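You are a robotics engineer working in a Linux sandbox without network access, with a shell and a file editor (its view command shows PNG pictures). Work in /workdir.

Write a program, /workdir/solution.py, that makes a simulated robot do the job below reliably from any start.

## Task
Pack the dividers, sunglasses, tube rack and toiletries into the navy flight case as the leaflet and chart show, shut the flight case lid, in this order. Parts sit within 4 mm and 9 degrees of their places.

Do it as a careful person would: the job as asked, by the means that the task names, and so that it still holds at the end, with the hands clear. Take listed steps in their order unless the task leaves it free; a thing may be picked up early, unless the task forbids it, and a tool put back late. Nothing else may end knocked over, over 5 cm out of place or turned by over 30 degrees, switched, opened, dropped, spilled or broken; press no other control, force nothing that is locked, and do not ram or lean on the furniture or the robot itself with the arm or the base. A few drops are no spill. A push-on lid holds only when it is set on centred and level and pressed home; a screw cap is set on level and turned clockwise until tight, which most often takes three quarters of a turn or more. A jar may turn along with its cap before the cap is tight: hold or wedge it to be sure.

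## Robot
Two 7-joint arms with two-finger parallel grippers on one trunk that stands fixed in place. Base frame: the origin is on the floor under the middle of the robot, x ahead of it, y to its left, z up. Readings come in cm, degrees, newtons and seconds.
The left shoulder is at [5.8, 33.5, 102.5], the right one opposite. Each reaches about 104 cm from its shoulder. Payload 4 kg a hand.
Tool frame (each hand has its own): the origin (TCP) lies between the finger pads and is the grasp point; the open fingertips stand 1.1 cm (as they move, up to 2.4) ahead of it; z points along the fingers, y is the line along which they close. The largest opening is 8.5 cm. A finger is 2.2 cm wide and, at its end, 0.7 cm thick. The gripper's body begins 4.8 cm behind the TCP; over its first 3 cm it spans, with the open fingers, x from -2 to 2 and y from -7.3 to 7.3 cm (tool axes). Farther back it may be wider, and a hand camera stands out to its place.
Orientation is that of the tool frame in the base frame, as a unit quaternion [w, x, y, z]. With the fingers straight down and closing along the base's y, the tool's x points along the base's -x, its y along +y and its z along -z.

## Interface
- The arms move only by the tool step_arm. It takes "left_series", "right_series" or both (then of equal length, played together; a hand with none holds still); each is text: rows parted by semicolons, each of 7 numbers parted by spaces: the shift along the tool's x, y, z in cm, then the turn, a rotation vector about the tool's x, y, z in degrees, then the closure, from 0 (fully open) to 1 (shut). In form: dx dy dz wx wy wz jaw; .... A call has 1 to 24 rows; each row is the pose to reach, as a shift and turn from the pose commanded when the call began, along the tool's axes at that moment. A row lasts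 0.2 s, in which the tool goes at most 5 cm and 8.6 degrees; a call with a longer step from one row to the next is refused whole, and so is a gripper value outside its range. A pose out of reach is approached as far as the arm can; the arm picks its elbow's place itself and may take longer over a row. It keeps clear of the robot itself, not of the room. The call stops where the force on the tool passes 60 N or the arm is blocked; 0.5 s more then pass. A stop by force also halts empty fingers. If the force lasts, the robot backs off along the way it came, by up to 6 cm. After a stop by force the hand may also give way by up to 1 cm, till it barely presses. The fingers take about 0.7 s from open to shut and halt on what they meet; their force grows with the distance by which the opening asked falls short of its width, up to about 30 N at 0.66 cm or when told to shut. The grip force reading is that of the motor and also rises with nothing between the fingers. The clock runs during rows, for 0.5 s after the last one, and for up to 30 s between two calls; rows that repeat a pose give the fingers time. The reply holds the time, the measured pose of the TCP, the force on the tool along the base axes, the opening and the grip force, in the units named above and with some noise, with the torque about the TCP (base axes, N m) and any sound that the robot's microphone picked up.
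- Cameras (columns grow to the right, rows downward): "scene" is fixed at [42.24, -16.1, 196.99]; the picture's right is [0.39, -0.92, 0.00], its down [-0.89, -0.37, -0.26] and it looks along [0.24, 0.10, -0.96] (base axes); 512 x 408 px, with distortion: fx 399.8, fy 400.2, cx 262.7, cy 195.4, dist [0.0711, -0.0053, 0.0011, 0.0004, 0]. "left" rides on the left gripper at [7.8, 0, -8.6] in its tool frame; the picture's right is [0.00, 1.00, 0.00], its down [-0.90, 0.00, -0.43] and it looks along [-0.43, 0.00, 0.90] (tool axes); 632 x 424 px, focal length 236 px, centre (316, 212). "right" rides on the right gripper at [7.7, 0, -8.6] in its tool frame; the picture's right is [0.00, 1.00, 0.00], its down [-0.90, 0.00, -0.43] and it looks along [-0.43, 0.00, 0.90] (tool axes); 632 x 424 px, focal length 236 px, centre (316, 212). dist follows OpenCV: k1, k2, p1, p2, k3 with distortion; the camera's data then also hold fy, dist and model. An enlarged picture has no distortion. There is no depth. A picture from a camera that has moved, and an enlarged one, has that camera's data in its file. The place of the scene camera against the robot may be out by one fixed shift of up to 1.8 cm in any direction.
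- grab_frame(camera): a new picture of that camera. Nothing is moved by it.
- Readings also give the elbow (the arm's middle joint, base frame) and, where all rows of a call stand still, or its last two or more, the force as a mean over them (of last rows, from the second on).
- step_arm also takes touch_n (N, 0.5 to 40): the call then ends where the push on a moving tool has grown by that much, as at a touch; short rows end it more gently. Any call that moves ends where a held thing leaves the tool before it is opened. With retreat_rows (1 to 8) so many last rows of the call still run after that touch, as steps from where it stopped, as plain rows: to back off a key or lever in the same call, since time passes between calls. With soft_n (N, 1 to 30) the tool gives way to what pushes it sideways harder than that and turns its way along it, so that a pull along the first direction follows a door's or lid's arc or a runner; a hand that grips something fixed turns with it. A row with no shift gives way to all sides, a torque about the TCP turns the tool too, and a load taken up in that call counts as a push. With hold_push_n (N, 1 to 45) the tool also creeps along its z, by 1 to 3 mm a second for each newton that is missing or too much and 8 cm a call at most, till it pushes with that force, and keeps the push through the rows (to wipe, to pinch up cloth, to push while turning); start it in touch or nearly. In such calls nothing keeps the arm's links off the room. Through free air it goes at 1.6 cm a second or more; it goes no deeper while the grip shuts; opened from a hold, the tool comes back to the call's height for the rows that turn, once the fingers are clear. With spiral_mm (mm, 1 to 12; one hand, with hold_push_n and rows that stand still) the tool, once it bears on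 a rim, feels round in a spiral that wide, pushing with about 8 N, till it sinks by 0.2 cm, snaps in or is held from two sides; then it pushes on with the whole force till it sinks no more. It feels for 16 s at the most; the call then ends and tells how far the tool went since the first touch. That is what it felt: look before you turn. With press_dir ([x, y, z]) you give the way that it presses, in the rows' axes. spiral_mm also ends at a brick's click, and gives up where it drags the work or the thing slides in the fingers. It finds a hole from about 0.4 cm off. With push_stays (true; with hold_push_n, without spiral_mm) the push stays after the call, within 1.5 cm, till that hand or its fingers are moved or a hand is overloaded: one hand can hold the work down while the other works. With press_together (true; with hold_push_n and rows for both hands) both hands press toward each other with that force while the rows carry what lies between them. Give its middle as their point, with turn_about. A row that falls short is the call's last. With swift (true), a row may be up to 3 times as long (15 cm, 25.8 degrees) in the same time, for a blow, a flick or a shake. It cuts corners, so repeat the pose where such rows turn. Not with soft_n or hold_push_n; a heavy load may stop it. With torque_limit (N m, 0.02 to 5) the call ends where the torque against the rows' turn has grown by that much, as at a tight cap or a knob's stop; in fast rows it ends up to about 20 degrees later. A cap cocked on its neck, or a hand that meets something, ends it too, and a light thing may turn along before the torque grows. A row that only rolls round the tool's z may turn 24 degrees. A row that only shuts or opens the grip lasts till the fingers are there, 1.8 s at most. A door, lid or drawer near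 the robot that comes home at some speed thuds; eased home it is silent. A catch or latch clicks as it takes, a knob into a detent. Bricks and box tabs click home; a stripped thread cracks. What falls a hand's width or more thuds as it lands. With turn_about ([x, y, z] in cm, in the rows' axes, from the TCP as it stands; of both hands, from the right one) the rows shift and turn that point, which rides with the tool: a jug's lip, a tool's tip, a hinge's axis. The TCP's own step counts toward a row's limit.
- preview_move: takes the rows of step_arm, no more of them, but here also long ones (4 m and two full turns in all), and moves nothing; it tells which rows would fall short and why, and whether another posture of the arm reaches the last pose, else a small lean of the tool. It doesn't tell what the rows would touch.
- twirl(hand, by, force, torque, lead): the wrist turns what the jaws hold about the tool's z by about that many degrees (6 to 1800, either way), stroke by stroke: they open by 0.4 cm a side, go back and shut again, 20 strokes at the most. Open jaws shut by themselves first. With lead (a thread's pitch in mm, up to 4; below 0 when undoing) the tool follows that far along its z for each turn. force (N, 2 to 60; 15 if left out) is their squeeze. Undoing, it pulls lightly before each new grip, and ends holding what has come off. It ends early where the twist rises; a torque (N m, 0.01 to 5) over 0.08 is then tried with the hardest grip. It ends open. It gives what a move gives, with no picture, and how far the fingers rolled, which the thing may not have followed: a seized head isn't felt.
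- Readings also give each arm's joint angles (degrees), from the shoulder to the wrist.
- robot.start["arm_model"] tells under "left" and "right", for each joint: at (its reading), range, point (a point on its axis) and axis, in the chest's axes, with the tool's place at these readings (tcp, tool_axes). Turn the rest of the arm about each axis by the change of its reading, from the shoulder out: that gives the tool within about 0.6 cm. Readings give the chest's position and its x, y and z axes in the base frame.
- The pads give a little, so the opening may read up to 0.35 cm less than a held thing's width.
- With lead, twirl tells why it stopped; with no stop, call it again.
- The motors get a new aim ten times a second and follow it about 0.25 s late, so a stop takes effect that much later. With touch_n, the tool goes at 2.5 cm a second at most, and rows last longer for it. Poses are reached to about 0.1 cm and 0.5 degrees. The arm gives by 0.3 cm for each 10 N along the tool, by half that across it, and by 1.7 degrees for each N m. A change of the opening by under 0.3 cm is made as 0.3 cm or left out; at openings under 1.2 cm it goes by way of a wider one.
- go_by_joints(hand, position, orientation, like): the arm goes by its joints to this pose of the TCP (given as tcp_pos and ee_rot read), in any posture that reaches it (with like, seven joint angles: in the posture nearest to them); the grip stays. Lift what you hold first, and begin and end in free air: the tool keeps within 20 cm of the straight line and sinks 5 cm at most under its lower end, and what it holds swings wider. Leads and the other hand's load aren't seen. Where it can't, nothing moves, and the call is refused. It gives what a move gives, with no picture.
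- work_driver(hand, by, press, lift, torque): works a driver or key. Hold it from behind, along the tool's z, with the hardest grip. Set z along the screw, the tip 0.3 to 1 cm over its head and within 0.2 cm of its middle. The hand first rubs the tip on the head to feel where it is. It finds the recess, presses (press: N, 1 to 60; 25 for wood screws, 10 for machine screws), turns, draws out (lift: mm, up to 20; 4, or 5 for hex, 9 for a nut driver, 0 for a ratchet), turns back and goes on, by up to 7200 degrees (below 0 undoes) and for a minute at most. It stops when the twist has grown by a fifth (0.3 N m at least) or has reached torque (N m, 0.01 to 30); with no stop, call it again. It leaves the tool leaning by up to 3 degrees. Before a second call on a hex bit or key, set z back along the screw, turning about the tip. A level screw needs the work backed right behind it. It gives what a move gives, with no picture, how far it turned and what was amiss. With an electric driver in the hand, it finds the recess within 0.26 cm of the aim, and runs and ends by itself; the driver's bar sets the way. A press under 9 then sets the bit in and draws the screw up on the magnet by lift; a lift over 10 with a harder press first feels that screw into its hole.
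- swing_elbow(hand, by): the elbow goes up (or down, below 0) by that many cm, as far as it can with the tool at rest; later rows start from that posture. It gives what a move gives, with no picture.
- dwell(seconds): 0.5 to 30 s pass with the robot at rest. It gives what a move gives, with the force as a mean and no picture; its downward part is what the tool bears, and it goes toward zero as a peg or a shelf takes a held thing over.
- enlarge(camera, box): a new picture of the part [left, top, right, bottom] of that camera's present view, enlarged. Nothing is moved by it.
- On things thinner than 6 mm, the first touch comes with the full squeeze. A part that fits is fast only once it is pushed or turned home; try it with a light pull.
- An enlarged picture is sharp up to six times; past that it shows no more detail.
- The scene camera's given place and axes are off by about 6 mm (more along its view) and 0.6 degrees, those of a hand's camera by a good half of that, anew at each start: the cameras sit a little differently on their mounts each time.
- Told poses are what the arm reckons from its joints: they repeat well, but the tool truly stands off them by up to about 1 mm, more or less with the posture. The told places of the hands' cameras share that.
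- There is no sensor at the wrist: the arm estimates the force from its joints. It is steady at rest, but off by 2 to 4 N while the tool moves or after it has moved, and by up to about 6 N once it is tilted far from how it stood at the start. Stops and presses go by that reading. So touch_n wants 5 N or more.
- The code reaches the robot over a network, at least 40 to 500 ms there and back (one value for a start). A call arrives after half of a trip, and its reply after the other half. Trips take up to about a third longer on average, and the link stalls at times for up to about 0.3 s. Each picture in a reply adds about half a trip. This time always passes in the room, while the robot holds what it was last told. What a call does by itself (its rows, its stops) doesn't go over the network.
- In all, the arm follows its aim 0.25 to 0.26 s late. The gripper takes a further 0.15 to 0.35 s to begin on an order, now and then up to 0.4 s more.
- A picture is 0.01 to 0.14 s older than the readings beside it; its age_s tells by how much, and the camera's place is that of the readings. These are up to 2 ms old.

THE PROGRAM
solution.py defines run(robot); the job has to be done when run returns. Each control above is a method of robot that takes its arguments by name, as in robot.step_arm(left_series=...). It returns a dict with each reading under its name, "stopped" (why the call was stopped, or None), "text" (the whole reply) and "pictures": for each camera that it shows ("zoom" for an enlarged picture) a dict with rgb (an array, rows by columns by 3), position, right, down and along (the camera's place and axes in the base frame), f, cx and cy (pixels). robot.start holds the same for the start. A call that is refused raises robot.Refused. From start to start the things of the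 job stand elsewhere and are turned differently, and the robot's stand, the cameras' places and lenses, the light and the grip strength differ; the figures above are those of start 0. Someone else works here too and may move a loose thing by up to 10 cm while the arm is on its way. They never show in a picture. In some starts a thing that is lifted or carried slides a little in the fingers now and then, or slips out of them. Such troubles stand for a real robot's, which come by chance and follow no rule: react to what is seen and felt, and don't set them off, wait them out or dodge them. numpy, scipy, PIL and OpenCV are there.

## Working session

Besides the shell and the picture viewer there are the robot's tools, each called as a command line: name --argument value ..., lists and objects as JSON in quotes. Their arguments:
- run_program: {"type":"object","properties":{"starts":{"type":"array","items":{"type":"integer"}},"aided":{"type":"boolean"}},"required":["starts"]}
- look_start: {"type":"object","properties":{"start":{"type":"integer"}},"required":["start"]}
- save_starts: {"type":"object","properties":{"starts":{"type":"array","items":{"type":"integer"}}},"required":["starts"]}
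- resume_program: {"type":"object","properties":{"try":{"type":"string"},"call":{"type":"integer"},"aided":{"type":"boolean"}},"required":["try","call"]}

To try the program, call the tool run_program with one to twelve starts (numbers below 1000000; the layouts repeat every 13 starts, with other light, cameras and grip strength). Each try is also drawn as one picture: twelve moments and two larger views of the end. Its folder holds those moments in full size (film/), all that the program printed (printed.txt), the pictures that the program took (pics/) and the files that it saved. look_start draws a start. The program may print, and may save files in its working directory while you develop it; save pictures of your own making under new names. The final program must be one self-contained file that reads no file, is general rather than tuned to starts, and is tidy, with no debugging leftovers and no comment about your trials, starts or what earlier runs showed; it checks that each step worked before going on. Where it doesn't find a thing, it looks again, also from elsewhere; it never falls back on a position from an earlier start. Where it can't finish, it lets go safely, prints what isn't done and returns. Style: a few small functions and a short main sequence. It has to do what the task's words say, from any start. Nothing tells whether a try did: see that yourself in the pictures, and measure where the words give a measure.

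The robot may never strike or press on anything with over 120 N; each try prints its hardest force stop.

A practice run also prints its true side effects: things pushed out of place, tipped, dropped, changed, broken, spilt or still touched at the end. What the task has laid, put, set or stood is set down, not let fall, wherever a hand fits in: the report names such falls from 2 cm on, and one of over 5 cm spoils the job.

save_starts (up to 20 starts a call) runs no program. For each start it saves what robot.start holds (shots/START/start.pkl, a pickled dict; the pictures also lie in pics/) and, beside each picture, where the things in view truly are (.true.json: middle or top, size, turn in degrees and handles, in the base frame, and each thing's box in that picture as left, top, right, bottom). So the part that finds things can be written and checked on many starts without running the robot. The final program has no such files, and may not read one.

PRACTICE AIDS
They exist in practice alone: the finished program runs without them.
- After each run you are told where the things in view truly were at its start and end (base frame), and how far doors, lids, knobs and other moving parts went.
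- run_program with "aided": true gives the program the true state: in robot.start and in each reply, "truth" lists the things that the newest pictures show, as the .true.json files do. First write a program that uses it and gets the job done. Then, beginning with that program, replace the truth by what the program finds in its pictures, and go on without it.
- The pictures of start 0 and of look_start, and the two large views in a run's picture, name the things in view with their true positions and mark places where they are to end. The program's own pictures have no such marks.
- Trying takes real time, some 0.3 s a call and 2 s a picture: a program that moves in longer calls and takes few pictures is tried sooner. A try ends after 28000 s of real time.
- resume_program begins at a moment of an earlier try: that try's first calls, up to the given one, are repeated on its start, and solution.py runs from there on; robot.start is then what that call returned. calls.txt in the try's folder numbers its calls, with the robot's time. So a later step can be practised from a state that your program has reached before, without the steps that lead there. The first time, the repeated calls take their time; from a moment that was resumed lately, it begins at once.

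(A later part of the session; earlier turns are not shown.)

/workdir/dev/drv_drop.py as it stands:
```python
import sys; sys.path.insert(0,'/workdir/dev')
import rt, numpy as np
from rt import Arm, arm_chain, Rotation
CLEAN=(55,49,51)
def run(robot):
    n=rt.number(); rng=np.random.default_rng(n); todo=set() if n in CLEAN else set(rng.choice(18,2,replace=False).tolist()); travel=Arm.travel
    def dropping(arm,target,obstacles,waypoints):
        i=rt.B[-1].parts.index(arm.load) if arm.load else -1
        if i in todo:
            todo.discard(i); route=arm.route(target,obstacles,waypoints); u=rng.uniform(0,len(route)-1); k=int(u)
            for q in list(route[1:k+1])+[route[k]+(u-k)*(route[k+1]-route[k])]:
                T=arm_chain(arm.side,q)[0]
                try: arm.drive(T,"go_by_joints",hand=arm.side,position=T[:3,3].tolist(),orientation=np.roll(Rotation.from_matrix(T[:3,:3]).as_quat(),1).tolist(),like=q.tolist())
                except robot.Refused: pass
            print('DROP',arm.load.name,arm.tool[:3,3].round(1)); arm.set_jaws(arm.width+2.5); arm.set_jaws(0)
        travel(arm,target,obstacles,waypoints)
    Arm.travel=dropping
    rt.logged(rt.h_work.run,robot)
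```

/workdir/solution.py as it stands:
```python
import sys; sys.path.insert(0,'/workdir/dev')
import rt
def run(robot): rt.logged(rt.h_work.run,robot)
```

run_program --starts '[95,98,114,117,118,119,120,121,122,123,124,125]'

```text
start 95: the program ran to its end; ended at 1462 s after 891 calls; force stops 0; side effects: none; picture: runs/034_start95/film.png
truly, at the start (base frame, cm): tan divider middle [50.9, 26.8, 75.9], turned -103.0 degrees; tan divider middle [91.0, 37.1, 75.5], turned 99.0 degrees; tan divider middle [65.2, 34.7, 76.1], turned -87.0 degrees; folded white sunglasses middle [75.6, 35.2, 77.1], turned -87.0 degrees; folded green sunglasses middle [70.4, 34.9, 77.1], turned -87.0 degrees; folded yellow sunglasses middle [87.4, 31.0, 75.0], turned -80.0 degrees; cream tube rack middle [73.6, -11.0, 76.0], turned -84.0 degrees; sun cream tube middle [49.8, -32.7, 78.4], turned 61.0 degrees; night cream tube middle [74.2, -21.4, 78.1], turned -9.0 degrees; foot cream tube middle [55.2, -8.0, 78.4], turned -91.0 degrees; face wash tube middle [70.5, -33.9, 78.1], turned 1.0 degrees; hand gel bottle middle [52.9, 4.9, 77.7], turned -69.0 degrees; perfume roller middle [56.8, -15.6, 77.6], turned 90.0 degrees; lip balm stick middle [63.2, -42.0, 77.2], turned -1.0 degrees; eye drop bottle middle [78.4, -29.6, 77.0], turned 123.0 degrees; mint tin middle [56.8, -32.0, 75.3], turned -101.0 degrees
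truly, at the end (base frame, cm): tan divider middle [66.8, 15.1, 76.0], turned -90.0 degrees; tan divider middle [74.0, 15.2, 76.0], turned 90.0 degrees; tan divider middle [70.5, 15.1, 76.0], turned -90.0 degrees; folded white sunglasses middle [76.0, 15.3, 77.0], turned -89.0 degrees; folded green sunglasses middle [72.4, 15.1, 77.0], turned -89.0 degrees; folded yellow sunglasses middle [68.6, 15.2, 77.0], turned -90.0 degrees; cream tube rack middle [68.0, 1.8, 76.5], turned -89.0 degrees; sun cream tube middle [74.6, 4.7, 78.8], turned 90.0 degrees; night cream tube middle [74.6, -0.9, 78.5], turned -91.0 degrees; foot cream tube middle [70.2, 4.6, 78.8], turned -90.0 degrees; face wash tube middle [70.3, -1.0, 78.5], turned 91.0 degrees; hand gel bottle middle [65.9, 4.6, 78.2], turned -124.0 degrees; perfume roller middle [66.0, -1.0, 78.1], turned -32.0 degrees; lip balm stick middle [61.3, 4.6, 77.7], turned 155.0 degrees; eye drop bottle middle [61.5, -1.1, 77.5], turned -100.0 degrees; mint tin middle [61.8, 20.2, 75.8], turned 106.0 degrees
The case is packed and its lid is shut. caught 0 real 1532 cpu 176 MB 270

start 98: the program ran to its end; ended at 1489 s after 890 calls; force stops 0; side effects: none; picture: runs/034_start98/film.png
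truly, at the start (base frame, cm): tan divider middle [52.0, 37.7, 76.0], turned 59.0 degrees; tan divider middle [71.3, 23.4, 75.5], turned -180.0 degrees; tan divider middle [65.8, 35.1, 76.1], turned -87.0 degrees; folded white sunglasses middle [76.1, 35.7, 77.1], turned -87.0 degrees; folded green sunglasses middle [70.9, 35.4, 77.1], turned -87.0 degrees; folded yellow sunglasses middle [87.7, 40.7, 75.4], turned 59.0 degrees; cream tube rack middle [71.1, -15.6, 76.0], turned -87.0 degrees; sun cream tube middle [68.4, -46.4, 78.4], turned -135.0 degrees; night cream tube middle [67.7, -27.2, 78.1], turned 162.0 degrees; foot cream tube middle [69.5, -35.1, 78.4], turned 133.0 degrees; face wash tube middle [83.8, -24.8, 78.1], turned 16.0 degrees; hand gel bottle middle [60.6, -26.6, 77.7], turned -23.0 degrees; perfume roller middle [58.6, -33.1, 77.6], turned 83.0 degrees; lip balm stick middle [74.8, -37.2, 77.2], turned 18.0 degrees; eye drop bottle middle [55.1, -25.5, 77.0], turned -110.0 degrees; mint tin middle [55.4, -16.6, 75.3], turned 61.0 degrees
truly, at the end (base frame, cm): tan divider middle [70.6, 10.3, 76.0], turned 90.0 degrees; tan divider middle [74.2, 10.2, 76.0], turned 90.0 degrees; tan divider middle [67.0, 10.2, 76.0], turned -90.0 degrees; folded white sunglasses middle [76.1, 10.1, 77.0], turned -89.0 degrees; folded green sunglasses middle [72.5, 10.2, 77.0], turned -90.0 degrees; folded yellow sunglasses middle [68.8, 10.2, 77.0], turned -91.0 degrees; cream tube rack middle [67.9, -3.0, 76.5], turned -90.0 degrees; sun cream tube middle [74.6, -0.2, 78.8], turned -91.0 degrees; night cream tube middle [74.6, -5.8, 78.5], turned 85.0 degrees; foot cream tube middle [70.2, -0.2, 78.8], turned -90.0 degrees; face wash tube middle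 [70.2, -5.8, 78.5], turned 91.0 degrees; hand gel bottle middle [65.8, -0.2, 78.2], turned -74.0 degrees; perfume roller middle [65.8, -5.8, 78.1], turned -148.0 degrees; lip balm stick middle [61.2, -0.1, 77.7], turned 177.0 degrees; eye drop bottle middle [61.4, -5.8, 77.5], turned 132.0 degrees; mint tin middle [62.0, 15.4, 75.8], turned 111.0 degrees
The case is packed and its lid is shut. caught 2 real 1494 cpu 148 MB 265

start 114: the program ran to its end; ended at 2363 s after 1254 calls; force stops 0; side effects: none; picture: runs/034_start114/film.png
truly, at the start (base frame, cm): tan divider middle [52.1, 30.5, 76.1], turned 61.0 degrees; tan divider middle [60.2, 27.0, 76.1], turned -90.0 degrees; tan divider middle [54.8, 8.9, 75.5], turned 90.0 degrees; folded white sunglasses middle [71.8, 41.4, 76.5], turned -12.0 degrees; folded green sunglasses middle [70.3, 24.4, 77.1], turned 95.0 degrees; folded yellow sunglasses middle [89.9, 22.1, 76.5], turned 55.0 degrees; cream tube rack middle [73.7, -24.6, 76.0], turned -90.0 degrees; sun cream tube middle [68.5, -42.3, 78.4], turned 26.0 degrees; night cream tube middle [55.9, -32.2, 78.1], turned 52.0 degrees; foot cream tube middle [66.4, -48.8, 78.4], turned -140.0 degrees; face wash tube middle [84.7, -40.0, 78.1], turned -136.0 degrees; hand gel bottle middle [85.5, -47.2, 77.7], turned -166.0 degrees; perfume roller middle [72.3, -50.3, 77.6], turned 46.0 degrees; lip balm stick middle [94.2, -8.5, 77.2], turned 136.0 degrees; eye drop bottle middle [58.9, -27.0, 77.0], turned -164.0 degrees; mint tin middle [75.4, -36.7, 75.3], turned -5.0 degrees
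truly, at the end (base frame, cm): tan divider middle [71.3, 5.1, 76.0], turned 90.0 degrees; tan divider middle [67.6, 5.1, 76.0], turned -90.0 degrees; tan divider middle [74.9, 5.2, 76.0], turned 90.0 degrees; folded white sunglasses middle [76.8, 5.1, 77.0], turned -90.0 degrees; folded green sunglasses middle [73.1, 5.1, 77.0], turned -90.0 degrees; folded yellow sunglasses middle [69.7, 5.2, 77.0], turned -90.0 degrees; cream tube rack middle [68.8, -8.2, 76.5], turned -90.0 degrees; sun cream tube middle [75.4, -5.4, 78.8], turned 90.0 degrees; night cream tube middle [75.4, -11.0, 78.5], turned 89.0 degrees; foot cream tube middle [71.1, -5.5, 78.8], turned 90.0 degrees; face wash tube middle [71.0, -11.0, 78.5], turned -88.0 degrees; hand gel bottle middle [66.7, -5.4, 78.2], turned -131.0 degrees; perfume roller middle [66.7, -11.0, 78.1], turned 51.0 degrees; eye drop bottle middle [62.3, -11.0, 77.5], turned 111.0 degrees; mint tin middle [62.7, 10.4, 75.8], turned 148.0 degrees; earplug pot middle [62.7, 5.2, 76.0], turned 150.0 degrees
Looking again: the tube rack slipped in the fingers. Looking again: the night cream slipped in the fingers. Looking again: the lip balm slipped in the fingers. The case is packed and its lid is shut. caught 0 real 1957 cpu 205 MB 267

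start 117: the program ran to its end; ended at 2604 s after 1265 calls; force stops 0; side effects: none; picture: runs/034_start117/film.png
truly, at the start (base frame, cm): tan divider middle [56.1, 32.4, 76.1], turned -92.0 degrees; tan divider middle [50.3, 33.3, 75.5], turned 104.0 degrees; tan divider middle [66.5, 32.1, 76.1], turned -92.0 degrees; folded white sunglasses middle [53.3, 14.0, 76.5], turned -99.0 degrees; folded green sunglasses middle [71.6, 31.9, 77.1], turned -92.0 degrees; folded yellow sunglasses middle [83.5, 36.2, 76.9], turned 163.0 degrees; cream tube rack middle [77.6, -18.7, 76.0], turned -95.0 degrees; sun cream tube middle [54.0, -35.3, 78.4], turned 4.0 degrees; night cream tube middle [56.6, -19.8, 78.1], turned 118.0 degrees; foot cream tube middle [93.1, -36.1, 78.4], turned -179.0 degrees; face wash tube middle [89.1, -31.1, 78.1], turned 69.0 degrees; hand gel bottle middle [61.6, -36.4, 77.7], turned 165.0 degrees; perfume roller middle [60.9, -30.3, 77.6], turned 24.0 degrees; lip balm stick middle [65.3, -17.6, 77.2], turned -99.0 degrees; eye drop bottle middle [70.4, -29.2, 77.0], turned -74.0 degrees; mint tin middle [62.7, -45.8, 75.3], turned -16.0 degrees
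truly, at the end (base frame, cm): tan divider middle [74.1, 10.2, 76.0], turned -90.0 degrees; tan divider middle [66.9, 10.2, 76.0], turned 90.0 degrees; tan divider middle [70.5, 10.1, 76.0], turned -90.0 degrees; folded white sunglasses middle [76.1, 10.3, 77.0], turned -90.0 degrees; folded green sunglasses middle [72.4, 10.2, 77.0], turned -90.0 degrees; folded yellow sunglasses middle [69.0, 10.2, 77.0], turned -89.0 degrees; cream tube rack middle [68.1, -3.2, 76.5], turned -90.0 degrees; sun cream tube middle [74.7, -0.4, 78.8], turned 90.0 degrees; night cream tube middle [74.6, -5.9, 78.5], turned 88.0 degrees; face wash tube middle [70.4, -5.9, 78.5], turned -91.0 degrees; hand gel bottle middle [65.9, -0.4, 78.2], turned 80.0 degrees; perfume roller middle [66.0, -6.0, 78.1], turned -49.0 degrees; lip balm stick middle [61.4, -0.3, 77.7], turned -160.0 degrees; eye drop bottle middle [61.5, -6.0, 77.5], turned 32.0 degrees; mint tin middle [61.9, 15.3, 75.8], turned -76.0 degrees; earplug pot middle [61.9, 10.1, 76.0], turned 103.0 degrees
Looking again: the green sunglasses slipped in the fingers. Looking again: the tube rack is not where it was. Looking again: the face wash slipped in the fingers. Looking again: the face wash slipped in the fingers. The case is packed and its lid is shut. caught 0 real 2069 cpu 209 MB 287

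start 118: the program ran to its end; ended at 1416 s after 892 calls; force stops 0; side effects: none; picture: runs/034_start118/film.png
truly, at the start (base frame, cm): tan divider middle [56.9, 46.7, 76.1], turned -96.0 degrees; tan divider middle [62.0, 46.1, 76.1], turned -96.0 degrees; tan divider middle [67.2, 45.6, 76.1], turned -96.0 degrees; folded white sunglasses middle [77.2, 35.7, 76.9], turned 16.0 degrees; folded green sunglasses middle [52.2, 25.2, 76.5], turned -63.0 degrees; folded yellow sunglasses middle [88.2, 46.5, 75.0], turned 81.0 degrees; cream tube rack middle [74.7, -7.0, 76.0], turned -92.0 degrees; sun cream tube middle [81.4, -15.9, 78.4], turned 100.0 degrees; night cream tube middle [75.2, -20.4, 78.1], turned -128.0 degrees; foot cream tube middle [87.8, -9.4, 78.4], turned 21.0 degrees; face wash tube middle [65.8, -27.4, 78.1], turned 156.0 degrees; hand gel bottle middle [60.3, -18.2, 77.7], turned 128.0 degrees; perfume roller middle [67.7, -18.1, 77.6], turned -15.0 degrees; lip balm stick middle [80.1, -25.3, 77.2], turned -101.0 degrees; eye drop bottle middle [76.5, -35.8, 77.0], turned -83.0 degrees; mint tin middle [53.5, 7.6, 75.3], turned 1.0 degrees
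truly, at the end (base frame, cm): tan divider middle [74.2, 20.2, 76.0], turned -90.0 degrees; tan divider middle [70.6, 20.2, 76.0], turned -90.0 degrees; tan divider middle [67.0, 20.2, 76.0], turned -90.0 degrees; folded white sunglasses middle [76.0, 20.3, 77.0], turned -90.0 degrees; folded green sunglasses middle [72.5, 20.3, 77.0], turned -90.0 degrees; folded yellow sunglasses middle [68.8, 20.1, 77.0], turned -90.0 degrees; cream tube rack middle [68.0, 6.9, 76.5], turned -89.0 degrees; night cream tube middle [74.7, 4.2, 78.5], turned 89.0 degrees; face wash tube middle [70.3, 4.1, 78.5], turned -89.0 degrees; hand gel bottle middle [65.8, 9.7, 78.2], turned 154.0 degrees; perfume roller middle [65.9, 4.1, 78.1], turned 72.0 degrees; lip balm stick middle [61.3, 9.7, 77.7], turned -105.0 degrees; eye drop bottle middle [61.4, 4.1, 77.5], turned -100.0 degrees; mint tin middle [62.0, 25.4, 75.8], turned 130.0 degrees; earplug pot middle [62.0, 20.2, 76.0], turned -107.0 degrees; travel adapter middle [61.9, 15.0, 76.3], turned -90.0 degrees
The case is packed and its lid is shut. caught 2 real 1468 cpu 166 MB 265

start 119: the program ran to its end; ended at 2140 s after 1131 calls; force stops 0; side effects: none; picture: runs/034_start119/film.png
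truly, at the start (base frame, cm): tan divider middle [60.5, 41.4, 76.1], turned -90.0 degrees; tan divider middle [65.7, 41.4, 76.1], turned -90.0 degrees; tan divider middle [55.8, 44.1, 75.5], turned -94.0 degrees; folded white sunglasses middle [71.6, 45.4, 77.1], turned -95.0 degrees; folded green sunglasses middle [76.1, 41.4, 77.1], turned -90.0 degrees; folded yellow sunglasses middle [90.1, 38.9, 76.9], turned 132.0 degrees; cream tube rack middle [78.0, -7.2, 76.0], turned -90.0 degrees; sun cream tube middle [74.6, -25.3, 78.4], turned -78.0 degrees; night cream tube middle [71.3, -35.6, 78.1], turned 1.0 degrees; foot cream tube middle [91.3, -10.3, 78.4], turned 43.0 degrees; face wash tube middle [66.1, -20.1, 78.1], turned 16.0 degrees; hand gel bottle middle [85.3, -25.0, 77.7], turned 52.0 degrees; perfume roller middle [64.6, -4.4, 77.6], turned -162.0 degrees; lip balm stick middle [58.2, -3.0, 77.2], turned -30.0 degrees; eye drop bottle middle [59.0, 20.6, 77.0], turned 159.0 degrees; mint tin middle [58.7, -9.6, 75.3], turned -33.0 degrees
truly, at the end (base frame, cm): tan divider middle [75.6, 20.2, 76.0], turned -90.0 degrees; tan divider middle [72.0, 20.2, 76.0], turned -90.0 degrees; tan divider middle [79.2, 20.3, 76.0], turned -90.0 degrees; folded white sunglasses middle [81.2, 20.3, 77.0], turned -90.0 degrees; folded green sunglasses middle [77.6, 20.1, 77.0], turned -89.0 degrees; folded yellow sunglasses middle [74.0, 20.2, 77.0], turned -88.0 degrees; cream tube rack middle [73.0, 7.0, 76.5], turned -90.0 degrees; sun cream tube middle [79.6, 9.7, 78.8], turned -91.0 degrees; night cream tube middle [79.6, 4.1, 78.5], turned 90.0 degrees; face wash tube middle [75.3, 4.2, 78.5], turned 90.0 degrees; hand gel bottle middle [70.8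, 9.8, 78.2], turned 60.0 degrees; perfume roller middle [70.8, 4.1, 78.1], turned -172.0 degrees; lip balm stick middle [66.4, 9.8, 77.7], turned 60.0 degrees; eye drop bottle middle [66.4, 4.2, 77.5], turned 34.0 degrees; mint tin middle [67.0, 25.3, 75.8], turned 98.0 degrees; earplug pot middle [67.0, 20.2, 76.0], turned 25.0 degrees
Looking again: the green sunglasses slipped in the fingers. Looking again: the foot cream slipped in the fingers. The case is packed and its lid is shut. caught 0 real 2093 cpu 352 MB 317

start 120: the program ran to its end; ended at 1658 s after 1044 calls; force stops 0; side effects: none; picture: runs/034_start120/film.png
truly, at the start (base frame, cm): tan divider middle [49.1, 22.8, 75.5], turned -90.0 degrees; tan divider middle [59.8, 29.7, 76.1], turned -92.0 degrees; tan divider middle [65.0, 29.5, 76.1], turned -92.0 degrees; folded white sunglasses middle [75.4, 29.1, 77.1], turned -92.0 degrees; folded green sunglasses middle [70.2, 29.3, 77.1], turned -92.0 degrees; folded yellow sunglasses middle [85.2, 26.4, 75.7], turned -86.0 degrees; cream tube rack middle [94.6, -3.2, 76.0], turned 51.0 degrees; sun cream tube middle [59.6, -30.0, 78.4], turned 112.0 degrees; night cream tube middle [58.4, -38.8, 78.1], turned 80.0 degrees; foot cream tube middle [78.6, -36.8, 78.4], turned -23.0 degrees; face wash tube middle [52.2, -35.2, 78.1], turned -19.0 degrees; hand gel bottle middle [63.1, -35.9, 77.7], turned -175.0 degrees; perfume roller middle [65.7, -29.8, 77.6], turned 74.0 degrees; lip balm stick middle [78.6, -28.9, 77.2], turned -60.0 degrees; eye drop bottle middle [53.9, -26.2, 77.0], turned 72.0 degrees; mint tin middle [75.3, -17.9, 75.3], turned -32.0 degrees
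truly, at the end (base frame, cm): tan divider middle [67.2, 5.1, 76.0], turned -90.0 degrees; tan divider middle [70.9, 5.1, 76.0], turned -90.0 degrees; tan divider middle [74.5, 5.1, 76.0], turned -90.0 degrees; folded white sunglasses middle [76.5, 5.1, 77.0], turned -90.0 degrees; folded green sunglasses middle [72.9, 5.1, 77.0], turned -90.0 degrees; folded yellow sunglasses middle [69.1, 5.0, 77.0], turned -90.0 degrees; sun cream tube middle [74.9, -5.4, 78.8], turned -90.0 degrees; night cream tube middle [74.9, -11.0, 78.5], turned 92.0 degrees; foot cream tube middle [70.5, -5.4, 78.8], turned 91.0 degrees; face wash tube middle [70.5, -11.0, 78.5], turned 91.0 degrees; hand gel bottle middle [66.1, -5.4, 78.2], turned -47.0 degrees; perfume roller middle [66.1, -11.0, 78.1], turned -152.0 degrees; lip balm stick middle [61.7, -5.2, 77.7], turned -83.0 degrees; eye drop bottle middle [61.7, -10.9, 77.5], turned -51.0 degrees; mint tin middle [62.3, 10.3, 75.8], turned 15.0 degrees; earplug pot middle [62.2, 5.1, 76.0], turned 95.0 degrees
Looking again: the tube rack is not to be seen. Looking again: the tube rack is not to be seen. The case is packed and its lid is shut. caught 1 real 1763 cpu 273 MB 320

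start 121: the program ran to its end; ended at 1441 s after 816 calls; force stops 0; side effects: none; picture: runs/034_start121/film.png
truly, at the start (base frame, cm): tan divider middle [50.9, 26.8, 75.9], turned -103.0 degrees; tan divider middle [91.0, 37.1, 75.5], turned 99.0 degrees; tan divider middle [65.2, 34.7, 76.1], turned -87.0 degrees; folded white sunglasses middle [75.6, 35.2, 77.1], turned -87.0 degrees; folded green sunglasses middle [70.4, 34.9, 77.1], turned -87.0 degrees; folded yellow sunglasses middle [87.4, 31.0, 75.0], turned -80.0 degrees; cream tube rack middle [73.6, -11.0, 76.0], turned -84.0 degrees; sun cream tube middle [49.8, -32.7, 78.4], turned 61.0 degrees; night cream tube middle [74.2, -21.4, 78.1], turned -9.0 degrees; foot cream tube middle [55.2, -8.0, 78.4], turned -91.0 degrees; face wash tube middle [70.5, -33.9, 78.1], turned 1.0 degrees; hand gel bottle middle [52.9, 4.9, 77.7], turned -69.0 degrees; perfume roller middle [56.8, -15.6, 77.6], turned 90.0 degrees; lip balm stick middle [63.2, -42.0, 77.2], turned -1.0 degrees; eye drop bottle middle [78.4, -29.6, 77.0], turned 123.0 degrees; mint tin middle [56.8, -32.0, 75.3], turned -101.0 degrees
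truly, at the end (base frame, cm): tan divider middle [70.6, 15.2, 76.0], turned -90.0 degrees; tan divider middle [74.2, 15.2, 76.0], turned 90.0 degrees; tan divider middle [67.0, 15.1, 76.0], turned -90.0 degrees; folded white sunglasses middle [76.1, 15.2, 77.0], turned -89.0 degrees; folded green sunglasses middle [72.4, 15.1, 77.0], turned -90.0 degrees; folded yellow sunglasses middle [68.8, 14.9, 77.0], turned -89.0 degrees; cream tube rack middle [68.1, 1.9, 76.5], turned -90.0 degrees; sun cream tube middle [74.7, 4.8, 78.8], turned 89.0 degrees; night cream tube middle [74.7, -0.8, 78.5], turned -92.0 degrees; foot cream tube middle [70.3, 4.7, 78.8], turned -91.0 degrees; face wash tube middle [70.4, -0.9, 78.5], turned 90.0 degrees; hand gel bottle middle [65.9, 4.7, 78.2], turned -138.0 degrees; perfume roller middle [66.0, -0.8, 78.1], turned -150.0 degrees; lip balm stick middle [61.4, 4.8, 77.7], turned 105.0 degrees; eye drop bottle middle [61.6, -0.9, 77.5], turned 70.0 degrees; mint tin middle [62.0, 20.3, 75.8], turned -39.0 degrees
The case is packed and its lid is shut. caught 0 real 1438 cpu 145 MB 271

start 122: the program ran to its end; ended at 1369 s after 794 calls; force stops 0; side effects: none; picture: runs/034_start122/film.png
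truly, at the start (base frame, cm): tan divider middle [56.6, 30.6, 76.1], turned -88.0 degrees; tan divider middle [64.2, 29.9, 76.1], turned -90.0 degrees; tan divider middle [49.8, 40.2, 75.5], turned -99.0 degrees; folded white sunglasses middle [77.3, 31.2, 77.1], turned -88.0 degrees; folded green sunglasses middle [70.0, 45.9, 76.5], turned -22.0 degrees; folded yellow sunglasses middle [84.0, 35.3, 77.1], turned 89.0 degrees; cream tube rack middle [73.0, -17.2, 76.0], turned -90.0 degrees; sun cream tube middle [56.2, -14.4, 78.4], turned 12.0 degrees; night cream tube middle [68.5, -39.3, 78.1], turned 100.0 degrees; foot cream tube middle [77.5, -25.5, 78.4], turned -14.0 degrees; face wash tube middle [63.6, -32.6, 78.1], turned -46.0 degrees; hand gel bottle middle [76.5, -30.8, 77.7], turned -149.0 degrees; perfume roller middle [90.0, -17.2, 77.6], turned -55.0 degrees; lip balm stick middle [76.2, -39.9, 77.2], turned -82.0 degrees; eye drop bottle middle [86.3, -28.9, 77.0], turned 6.0 degrees; mint tin middle [59.8, -25.2, 75.3], turned -179.0 degrees
truly, at the end (base frame, cm): tan divider middle [74.2, 10.2, 76.0], turned -90.0 degrees; tan divider middle [70.6, 10.1, 76.0], turned -90.0 degrees; tan divider middle [67.0, 10.1, 76.0], turned -90.0 degrees; folded white sunglasses middle [76.1, 10.2, 77.0], turned -90.0 degrees; folded green sunglasses middle [72.5, 10.1, 77.0], turned -90.0 degrees; folded yellow sunglasses middle [68.7, 10.1, 77.0], turned -90.0 degrees; cream tube rack middle [68.1, -3.2, 76.5], turned -90.0 degrees; sun cream tube middle [74.7, -0.4, 78.8], turned 89.0 degrees; night cream tube middle [74.8, -6.0, 78.5], turned -90.0 degrees; foot cream tube middle [70.3, -0.5, 78.8], turned 90.0 degrees; face wash tube middle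 [70.4, -6.0, 78.5], turned 91.0 degrees; hand gel bottle middle [65.8, -0.4, 78.2], turned -167.0 degrees; lip balm stick middle [61.4, -0.4, 77.7], turned 79.0 degrees; eye drop bottle middle [61.6, -6.1, 77.5], turned 71.0 degrees; mint tin middle [61.9, 15.3, 75.8], turned -144.0 degrees; earplug pot middle [61.9, 10.2, 76.0], turned -75.0 degrees
The case is packed and its lid is shut. caught 0 real 1374 cpu 150 MB 265

start 123: the program ran to its end; ended at 1610 s after 850 calls; force stops 0; side effects: none; picture: runs/034_start123/film.png
truly, at the start (base frame, cm): tan divider middle [54.5, 11.0, 75.5], turned -85.0 degrees; tan divider middle [53.2, 43.7, 75.5], turned 51.0 degrees; tan divider middle [65.9, 33.2, 76.1], turned -98.0 degrees; folded white sunglasses middle [76.2, 31.8, 77.1], turned -98.0 degrees; folded green sunglasses middle [72.6, 31.8, 77.1], turned -98.0 degrees; folded yellow sunglasses middle [85.5, 35.9, 76.9], turned -59.0 degrees; cream tube rack middle [71.0, -17.7, 76.0], turned -90.0 degrees; sun cream tube middle [61.1, -34.9, 78.4], turned 51.0 degrees; night cream tube middle [52.5, -3.7, 78.1], turned 58.0 degrees; foot cream tube middle [83.7, -18.1, 78.4], turned -77.0 degrees; face wash tube middle [82.4, -38.5, 78.1], turned -58.0 degrees; hand gel bottle middle [69.8, -41.2, 77.7], turned -85.0 degrees; perfume roller middle [70.6, -28.3, 77.6], turned 115.0 degrees; lip balm stick middle [66.5, -34.6, 77.2], turned -36.0 degrees; eye drop bottle middle [90.3, -45.2, 77.0], turned 61.0 degrees; mint tin middle [56.7, -22.5, 75.3], turned -131.0 degrees
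truly, at the end (base frame, cm): tan divider middle [66.8, 10.1, 76.0], turned -90.0 degrees; tan divider middle [74.0, 10.2, 76.0], turned -90.0 degrees; tan divider middle [70.5, 10.2, 76.0], turned -90.0 degrees; folded white sunglasses middle [75.9, 10.3, 77.0], turned -89.0 degrees; folded green sunglasses middle [72.3, 10.2, 77.0], turned -90.0 degrees; folded yellow sunglasses middle [68.7, 10.1, 77.0], turned -90.0 degrees; cream tube rack middle [68.0, -3.1, 76.5], turned -90.0 degrees; sun cream tube middle [74.6, -0.3, 78.8], turned -90.0 degrees; night cream tube middle [74.7, -5.9, 78.5], turned 89.0 degrees; face wash tube middle [70.4, -5.9, 78.5], turned 91.0 degrees; hand gel bottle middle [65.9, -0.3, 78.2], turned 55.0 degrees; perfume roller middle [65.9, -5.9, 78.1], turned 11.0 degrees; lip balm stick middle [61.4, -0.3, 77.7], turned 105.0 degrees; eye drop bottle middle [61.5, -6.0, 77.5], turned -9.0 degrees; mint tin middle [61.9, 15.4, 75.8], turned 167.0 degrees; earplug pot middle [61.8, 10.1, 76.0], turned -14.0 degrees
The case is packed and its lid is shut. caught 0 real 1523 cpu 154 MB 265

start 124: the program ran to its end; ended at 1551 s after 968 calls; force stops 0; side effects: none; picture: runs/034_start124/film.png
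truly, at the start (base frame, cm): tan divider middle [52.0, 37.7, 76.0], turned 59.0 degrees; tan divider middle [71.3, 23.4, 75.5], turned -180.0 degrees; tan divider middle [65.8, 35.1, 76.1], turned -87.0 degrees; folded white sunglasses middle [76.1, 35.7, 77.1], turned -87.0 degrees; folded green sunglasses middle [70.9, 35.4, 77.1], turned -87.0 degrees; folded yellow sunglasses middle [87.7, 40.7, 75.4], turned 59.0 degrees; cream tube rack middle [71.1, -15.6, 76.0], turned -87.0 degrees; sun cream tube middle [68.4, -46.4, 78.4], turned -135.0 degrees; night cream tube middle [67.7, -27.2, 78.1], turned 162.0 degrees; foot cream tube middle [69.5, -35.1, 78.4], turned 133.0 degrees; face wash tube middle [83.8, -24.8, 78.1], turned 16.0 degrees; hand gel bottle middle [60.6, -26.6, 77.7], turned -23.0 degrees; perfume roller middle [58.6, -33.1, 77.6], turned 83.0 degrees; lip balm stick middle [74.8, -37.2, 77.2], turned 18.0 degrees; eye drop bottle middle [55.1, -25.5, 77.0], turned -110.0 degrees; mint tin middle [55.4, -16.6, 75.3], turned 61.0 degrees
truly, at the end (base frame, cm): tan divider middle [70.4, 10.1, 76.0], turned 91.0 degrees; tan divider middle [74.0, 10.2, 76.0], turned 91.0 degrees; tan divider middle [66.8, 10.1, 76.0], turned -90.0 degrees; folded white sunglasses middle [76.0, 10.1, 77.0], turned -89.0 degrees; folded green sunglasses middle [72.3, 10.0, 77.0], turned -90.0 degrees; folded yellow sunglasses middle [68.7, 10.0, 77.0], turned -91.0 degrees; cream tube rack middle [67.9, -3.3, 76.5], turned -89.0 degrees; sun cream tube middle [74.6, -0.4, 78.8], turned -90.0 degrees; night cream tube middle [74.6, -6.0, 78.5], turned 88.0 degrees; foot cream tube middle [70.2, -0.5, 78.8], turned 91.0 degrees; hand gel bottle middle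 [65.7, -0.5, 78.2], turned -47.0 degrees; perfume roller middle [65.8, -6.0, 78.1], turned -141.0 degrees; lip balm stick middle [61.3, -0.5, 77.7], turned 179.0 degrees; eye drop bottle middle [61.4, -6.2, 77.5], turned 11.0 degrees; mint tin middle [61.7, 15.3, 75.8], turned 49.0 degrees; travel adapter middle [61.8, 4.8, 76.3], turned -90.0 degrees
Looking again: the mint tin is not where it was. The case is packed and its lid is shut. caught 0 real 1554 cpu 187 MB 265

start 125: the program ran to its end; ended at 1604 s after 897 calls; force stops 0; side effects: none; picture: runs/034_start125/film.png
truly, at the start (base frame, cm): tan divider middle [53.9, 28.3, 76.1], turned -91.0 degrees; tan divider middle [59.1, 28.2, 76.1], turned -91.0 degrees; tan divider middle [57.6, 16.9, 75.5], turned 3.0 degrees; folded white sunglasses middle [87.0, 24.6, 76.5], turned -111.0 degrees; folded green sunglasses middle [69.4, 28.0, 77.1], turned -91.0 degrees; folded yellow sunglasses middle [76.4, 33.5, 77.1], turned -92.0 degrees; cream tube rack middle [73.9, -21.3, 76.0], turned -92.0 degrees; sun cream tube middle [61.5, -41.9, 78.4], turned -147.0 degrees; night cream tube middle [70.5, -44.4, 78.1], turned -61.0 degrees; foot cream tube middle [86.7, -30.8, 78.4], turned -78.0 degrees; face wash tube middle [71.7, -52.1, 78.1], turned 85.0 degrees; hand gel bottle middle [52.1, -15.5, 77.7], turned -25.0 degrees; perfume roller middle [85.5, -38.3, 77.6], turned 157.0 degrees; lip balm stick middle [64.0, -48.8, 77.2], turned 114.0 degrees; eye drop bottle middle [53.9, -5.9, 77.0], turned -117.0 degrees; mint tin middle [56.6, -28.1, 75.3], turned -98.0 degrees
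truly, at the end (base frame, cm): tan divider middle [70.6, 5.2, 76.0], turned -90.0 degrees; tan divider middle [67.0, 5.2, 76.0], turned -90.0 degrees; tan divider middle [74.1, 5.2, 76.0], turned -90.0 degrees; folded white sunglasses middle [76.1, 5.3, 77.0], turned -90.0 degrees; folded green sunglasses middle [72.4, 5.2, 77.0], turned -90.0 degrees; folded yellow sunglasses middle [68.9, 5.3, 77.0], turned -90.0 degrees; cream tube rack middle [68.0, -8.2, 76.5], turned -90.0 degrees; sun cream tube middle [74.6, -5.3, 78.8], turned -89.0 degrees; night cream tube middle [74.7, -10.9, 78.5], turned 93.0 degrees; face wash tube middle [70.3, -10.9, 78.5], turned 90.0 degrees; hand gel bottle middle [65.7, -5.4, 78.2], turned -69.0 degrees; perfume roller middle [65.9, -11.1, 78.1], turned -112.0 degrees; lip balm stick middle [61.3, -5.4, 77.7], turned -93.0 degrees; eye drop bottle middle [61.4, -11.0, 77.5], turned 134.0 degrees; mint tin middle [61.9, 10.3, 75.8], turned 15.0 degrees; earplug pot middle [61.9, 5.2, 76.0], turned 19.0 degrees
Looking again: the night cream slipped in the fingers. The case is packed and its lid is shut. caught 0 real 1577 cpu 157 MB 265
```

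```bash
cd /workdir/runs; for s in 98 118 120; do echo == $s; grep -B7 -A4 CAUGHT 034_start$s/log.txt | cut -c1-170 | grep -v "holder"; done | head -90; grep -l "^push" 034_*/log.txt; grep -c MISSED 034_*/log.txt | grep -v ":0"
```

```text
== 98
  put t44 h-89 r88 ease 0.0 gap 0.41 reach 70.21
   refused [ 37.9  68.3 -25.2  41.2  57.2  67.7  37.2] [ 33.61  73.72 -25.7   16.36  29.99  82.95  -2.43]
   refused [ 33.5  75.2 -30.6  14.3  34.9  84.   -2.5] [ 17.16  58.15 -29.09  51.82   7.77  62.88 -61.21]
  measure [0.41 0.77] hold [ 0.1   0.03  0.51 -0.03 -0.81  0.91] #61@706
   search 0.3 0.41 [-0.17 -0.35 -0.36  0.03  8.82 -0.79]
  measure [0.41 0.75] hold [-0.19 -0.34 -0.35 -0.07  8.79 -0.85] #62@708
  CAUGHT [-0.28 -1.14  2.53  8.82  0.67  0.83]
  measure [0.52] hold [ 0.02  0.37  0.05 -2.77 -0.33 -0.64] #63@712
  put t52 h-93 r87 ease -0.0 gap -0.3 reach 71.42
  measure [0.45 0.71] hold [ 0.21 -0.    0.15 -0.12  0.07  0.15] #64@716
  measure [0.4  0.77] hold [-0.12 -0.22  0.01  0.61 -0.92 -1.02] #65@718
   stop stopped in row 5 (left hand): the force on the tool changed by as much as was asked; the commanded pose now li
   stop stopped in row 8 (left hand): the force on the tool changed by as much as was asked; the commanded pose now li
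  down [0.08 0.03 1.87] [1.7 2.1 1.5]
  CAUGHT [ 0.08  0.03  1.67  0.01  0.23 -0.06]
  measure [0.5] hold [ 0.01  0.24 -0.06 -1.88  0.2  -0.16] #66@727
  put t51 h-91 r89 ease 0.0 gap -0.09 reach 70.85
  measure [0.43 0.75] hold [ 0.09 -0.02  0.05 -0.04  0.68  0.06] #67@732
  measure [0.42 0.78] hold [-0.01 -0.1   0.02  0.07 -0.87 -0.51] #68@735
== 118
  measure [0.63] hold [-0.   -0.1   0.1   1.54 -0.96  0.24] #55@596
  put t54 h91 r-89 ease -0.0 gap -0.09 reach 70.35
  measure [0.48 0.78] hold [-0.02  0.03  0.01 -0.48 -0.89 -0.34] #56@605
  measure [0.41 0.73] hold [ 0.01  0.07  0.09 -0.01  0.15  0.47] #57@607
   stop stopped in row 8 (right hand): the force on the tool changed by as much as was asked; the commanded pose now l
   stop stopped in row 9 (right hand): the force on the tool changed by as much as was asked; the commanded pose now l
  down [0.03 0.07 1.48] [ 5.3 -0.5 -2.1]
  CAUGHT [ 0.03  0.07  1.28  0.15  0.04 -0.1 ]
  measure [0.47] hold [ 0.06 -0.07 -0.24  0.83  0.52 -0.07] #58@616
  put t53 h2 r-179 stage [66.94 -6.86 81.37] gap 2.3 reach 43.97
  measure [0.69] hold [ 0.03 -0.03 -0.03  0.53  0.78  0.09] #59@630
  measure [0.67] hold [ 0.   -0.    0.02 -0.    0.19  0.02] #60@632
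--
  measure [0.29 0.79] hold [-0.45 -0.   -0.04  0.11 -3.71  0.08] #95@963
   stop stopped in row 7 (right hand): the force on the tool changed by as much as was asked; the commanded pose now l
   stop stopped in row 7 (right hand): the force on the tool changed by as much as was asked; the commanded pose now l
  down [ 0.04 -0.01  1.65] [ 1.6 -1.5  0.3]
   stop stopped in row 4 (right hand): it sank and bears again, or is held from two sides; the commanded pose is now t
  spiral [-0.15 -0.61  0.24]
  measure [0.24 0.77] hold [ 0.35  0.04  0.06 -0.39  2.9  -0.14] #96@978
  CAUGHT [-0.02 -0.56  0.03  3.61 -0.74 -0.51]
  measure [0.5] hold [ 0.12 -0.07 -0.02  0.55  0.8  -0.03] #97@982
  put t8 h-18 r-23 ease -0.0 gap 0.89 reach 67.89
  measure [0.43 0.86] hold [ 0.02 -0.01  0.01  0.42  0.43  0.04] #98@995
  measure [0.33 0.81] hold [ 0.05 -0.01 -0.02  0.1   0.24 -0.03] #99@997
== 120
  measure [0.23 0.74] hold [-0.67  0.01  0.   -0.08 -5.06 -0.07] #93@1218
   stop stopped in row 6 (right hand): the force on the tool changed by as much as was asked; the commanded pose now l
   stop stopped in row 7 (right hand): the force on the tool changed by as much as was asked; the commanded pose now l
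  down [0.06 0.03 1.66] [-1.   0.8  0.4]
   stop stopped in row 4 (right hand): it sank and bears again, or is held from two sides; the commanded pose is now t
  spiral [ 0.32 -0.54  0.24]
  measure [0.24 0.7 ] hold [-0.25 -0.11  0.06  0.55 -1.82  0.06] #94@1235
  CAUGHT [ 0.36 -0.56 -0.11 -1.3  -0.45  0.31]
  measure [0.42] hold [ 0.31  0.18  0.09 -1.37  2.75 -0.31] #95@1239
  put t12 h35 r36 ease -0.0 gap 0.85 reach 55.81
  measure [0.38 0.79] hold [ 0.56  0.01 -0.09 -0.15  3.99 -0.09] #96@1249
  measure [0.22 0.71] hold [-0.08  0.22  0.01 -1.85 -0.58 -0.32] #97@1251
034_start117/log.txt:1
034_start124/log.txt:1
```

```bash
cd /workdir/runs; for s in 114 117 119 120 124 125; do echo == $s; grep -E "^Looking|found|^lid to|hand over|^push|missing \[.+\]|stage" 034_start$s/log.txt | cut -c1-150; done
```

```text
== 114
  put t25 h-52 r5 stage [66.   46.97 79.01] gap 2.06 reach 57.53
Looking again: the tube rack slipped in the fingers.
  found tube rack 1 0.8 [ 73.75 -24.35  75.74] [-0.  0.  1.]
Looking again: the night cream slipped in the fingers.
  found night cream 1 0.78 [ 75.44 -18.46  74.79] [ 0.26 -0.96 -0.08]
  hand over [1.1 0.  7.6] 1.2 t33 h58 r-150 t69 h-100 r160
lid to 54.0 right 38 1.42
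lid to 100.0 left 38 1.42
Looking again: the lip balm slipped in the fingers.
  found lip balm 1 0.77 [ 96.11 -12.98  74.69] [ 0.32 -0.95 -0.  ]
lid to 0 right 38 1.42
lid to 100.0 left 38 1.42
  hand over [0.   0.   6.71] 2.4 t75 h90 r-86 t59 h-90 r-90
lid to 0 right 38 1.42
== 117
Looking again: the green sunglasses slipped in the fingers.
  found green sunglasses 1 0.7 [71.38 23.49 78.55] [0.35 0.17 0.92]
Looking again: the tube rack is not where it was.
  found tube rack 1 0.83 [ 85.16 -23.77  75.73] [-0. -0.  1.]
Looking again: the face wash slipped in the fingers.
  found face wash 1 0.82 [ 83.69 -18.06  74.86] [ 0.27 -0.96 -0.07]
  hand over [0.65 0.   7.9 ] 1.2 t52 h76 r-128 t63 h-91 r171
Looking again: the face wash slipped in the fingers.
  found face wash 1 0.77 [ 78.78 -19.17  74.81] [-0.24  0.97 -0.08]
  hand over [0.65 0.   7.9 ] 1.2 t52 h78 r-129 t63 h-91 r171
lid to 0 right 38 1.42
== 119
Looking again: the green sunglasses slipped in the fingers.
  found green sunglasses 2 0.51 [74.   38.7  76.56] [-0.01  0.89 -0.46]
  hand over [ 0.42 -0.02  5.62] 2.05 t30 h-121 r-79 t61 h78 r163
  put t16 h89 r90 stage [ 62.75 -29.97  79.72] gap 2.3 reach 57.32
  put t55 h-44 r132 stage [ 61.9  -28.8   78.99] gap 1.87 reach 58.31
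Looking again: the foot cream slipped in the fingers.
  found foot cream 1 0.7 [80.43 -7.98 74.91] [ 0.27 -0.96 -0.1 ]
  put t9 h177 r0 stage [67.87 -7.58 78.04] gap 1.77 reach 71.63
lid to 0 left 38 1.42
== 120
  found yellow sunglasses 0 0.58 [85.23 26.4  75.48] [ 0.02 -0.86 -0.51]
missing ['tube rack']
  hand over [ 0.42 -0.02  5.62] 2.05 t69 h-89 r90 t74 h90 r-90
Looking again: the tube rack is not to be seen.
missing ['tube rack']
lid to 54.0 right 38 1.42
Looking again: the tube rack is not to be seen.
  found tube rack 1 0.73 [94.61 -3.22 75.76] [-0. -0.  1.]
lid to 100.0 left 38 1.42
lid to 0 right 38 1.42
== 124
  found yellow sunglasses 0 0.62 [87.65 40.74 75.14] [-0.03  1.   -0.04]
  hand over [ 0.65 -0.02  5.54] 2.05 t71 h-63 r163 t63 h118 r21
  put t43 h-16 r165 stage [ 64.87 -17.81  81.44] gap 2.3 reach 59.1
Looking again: the mint tin is not where it was.
  found mint tin 1 0.44 [53.74 -7.9  75.12] [ 0.01 -0.01  1.  ]
lid to 0 right 38 1.42
== 125
Looking again: the night cream slipped in the fingers.
  found night cream 1 0.71 [ 69.86 -43.34  77.93] [ 0.01 -0.    1.  ]
lid to 0 right 38 1.42
```

```bash
cd /workdir/dev; export OMP_NUM_THREADS=1 OPENBLAS_NUM_THREADS=1; cp -r ../src ../src_old12; python build.py; python t_unused.py; cp ../final.py ../final_034.py; sed -n '/^def slides/,/^def pack/p' ../final.py; cp drv_drop.py ../solution.py
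```

```text
1917 lines
46
def slides(bench, part):
    """(spot, shift, pose): pushes at a spot of a part that slide it over the table, and how it would lie then."""
    others, out = np.concatenate([bench.walls[1:], bench.things(part)]), []
    least = min(gaps(part.body, others).min(), 0.5) - 0.1
    for lever, heading in itertools.product((0, 4.5, -4.5) if part.long else (0,), range(0, 360, 20)):
        spot, way, T = part.shape.centre + [lever, 0, 0], turn("z", heading)[:, 0], part.pose
        for length in range(1, 13):
            across = cross(T[:3, 0], way)[2]
            T = nudged(T @ pose(spot), np.r_[way, 0, 0, np.degrees(lever * across / (lever ** 2 + 14))]) @ pose(-spot)
            if gaps(moved(T, part.shape.body), others).min() < least or (lever and abs(across) < 0.6):
                break
            if length % 3 == 0 and (abs(outline(part, T)[:, :2] - [78, 0]) < [24, 52]).all():
                out.append((apply(part.pose, spot), (length + 1.2) * way, T))
    return out


def push_start(bench, part, spot, by):
    """(cost, (arm, tool pose)) from which the shut fingers can push a part at a spot."""
    def behind(axes):
        pads = moved(pose(spot, axes), hand[:2])
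        tool = backed(pose(spot, axes), ((pads[:, 3, 2] - extent(pads, UP[None, None])[:, 0]).min() - bench.level - 0.3) / axes[2, 2])
        return next(T for back in itertools.count(1, 0.5) if gaps(moved(T := shifted(tool, -back * unit(by)), hand), part.body).min() > 0.6)

    def examine(item):
        arm, start = item[0], behind(item[1])
        way = [shifted(start, share * by) for share in (0, 1, 0.5)]
        gap = min(1, *(clearance(arm.side, T, 0, obstacles[arm]) for T in way + [lifted(arm.side, T, 5) for T in way[:2]]))
        return (2 * (1 - gap) + gaps(moved(start, hand[:2]), part.body).min() if gap > 0.3 else NEVER), (arm, start)

    hand, obstacles = hand_body(0.0), {arm: bench.obstacles(arm, part)[1:] for arm in bench.arms.values()}
    leans = [tool_axes(tilt, heading, heading + roll) for tilt in (15, 25, 35, 45) for heading in range(-60, 61, 30) for roll in range(0, 360, 90)]
    return cheapest([(strain(arm.side, pose(spot - 2 * unit(by), axes)), (arm, axes)) for arm in obstacles for axes in leans], examine, NEVER, 1)


def plan_push(bench, part):
    """(arm, tool pose, shift) for the push after which a part would be the easiest to take, or None."""
    def examine(at):
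        cost, start = push_start(bench, part, *pushes[at][:2])
        return (NEVER, None) if start is None else (0.5 * cost + min(planner.handiness(at), 8), (*start, pushes[at][1]))

    pushes = slides(bench, part)
    planner = bench.planner(part, False, stages=[T for *_, T in pushes])
    return cheapest([(0.2 * abs(apply(T, part.shape.centre)[0] - 70) + 0.1 * np.linalg.norm(by), at) for at, (_, by, T) in enumerate(pushes)], examine, NEVER, 3)[1]


def push(bench, part, arm, start, by):
    """Slides a part over the table with the shut fingers."""
    bench.park(bench.arms[OTHER[arm.side]])
    arm.set_jaws(0)
    bench.travel(arm, hover(bench, arm, start, (5, 7, 3)))
    if arm.feel(start) < 0.6:
        part.pose = None
        arm.move(shifted(start, by), 0.4, touch_n=10)
        arm.move(nudged(arm.aim, np.r_[UP - 0.7 * unit(by), 0, 0, 0]), 0.4)
    arm.move(hover(bench, arm, arm.aim, (5, 7, 3)))
    raise Trouble(f"the {part.name} had to be pushed within reach")


def clear_way(bench, part):
    """Moves aside what keeps the hands from a part: the lid, a part that is to be packed later or, failing that, the part itself."""
    others = [other for other in bench.to_pack if other is not part and other.pose is not None]
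    nearest = sorted(others, key=lambda other: gaps(part.body, other.body, 30.0).min())[:4]
    for angle, other in itertools.product((LID_OPEN, LID_AJAR, 0), [None] + nearest):
        swing = abs(angle - bench.lid_angle) > 10
        if not (swing and lid_lead(bench, angle)[0] < 0) and bench.planner(part, False, angle, other).first_hold():
            if swing:
                return swing_lid(bench, angle)
            if arm := other and pick(bench, other, False):
                return bring(bench, arm, False)
    if outline(part)[:, 2].min() < bench.level + 0.5:
        if plan := plan_push(bench, part):
            return push(bench, part, *plan)
        if bench.lid_angle > 90:
            return swing_lid(bench, LID_AJAR)
    raise Trouble(f"no hand gets at the {part.name}")


def pack(bench, part):
```

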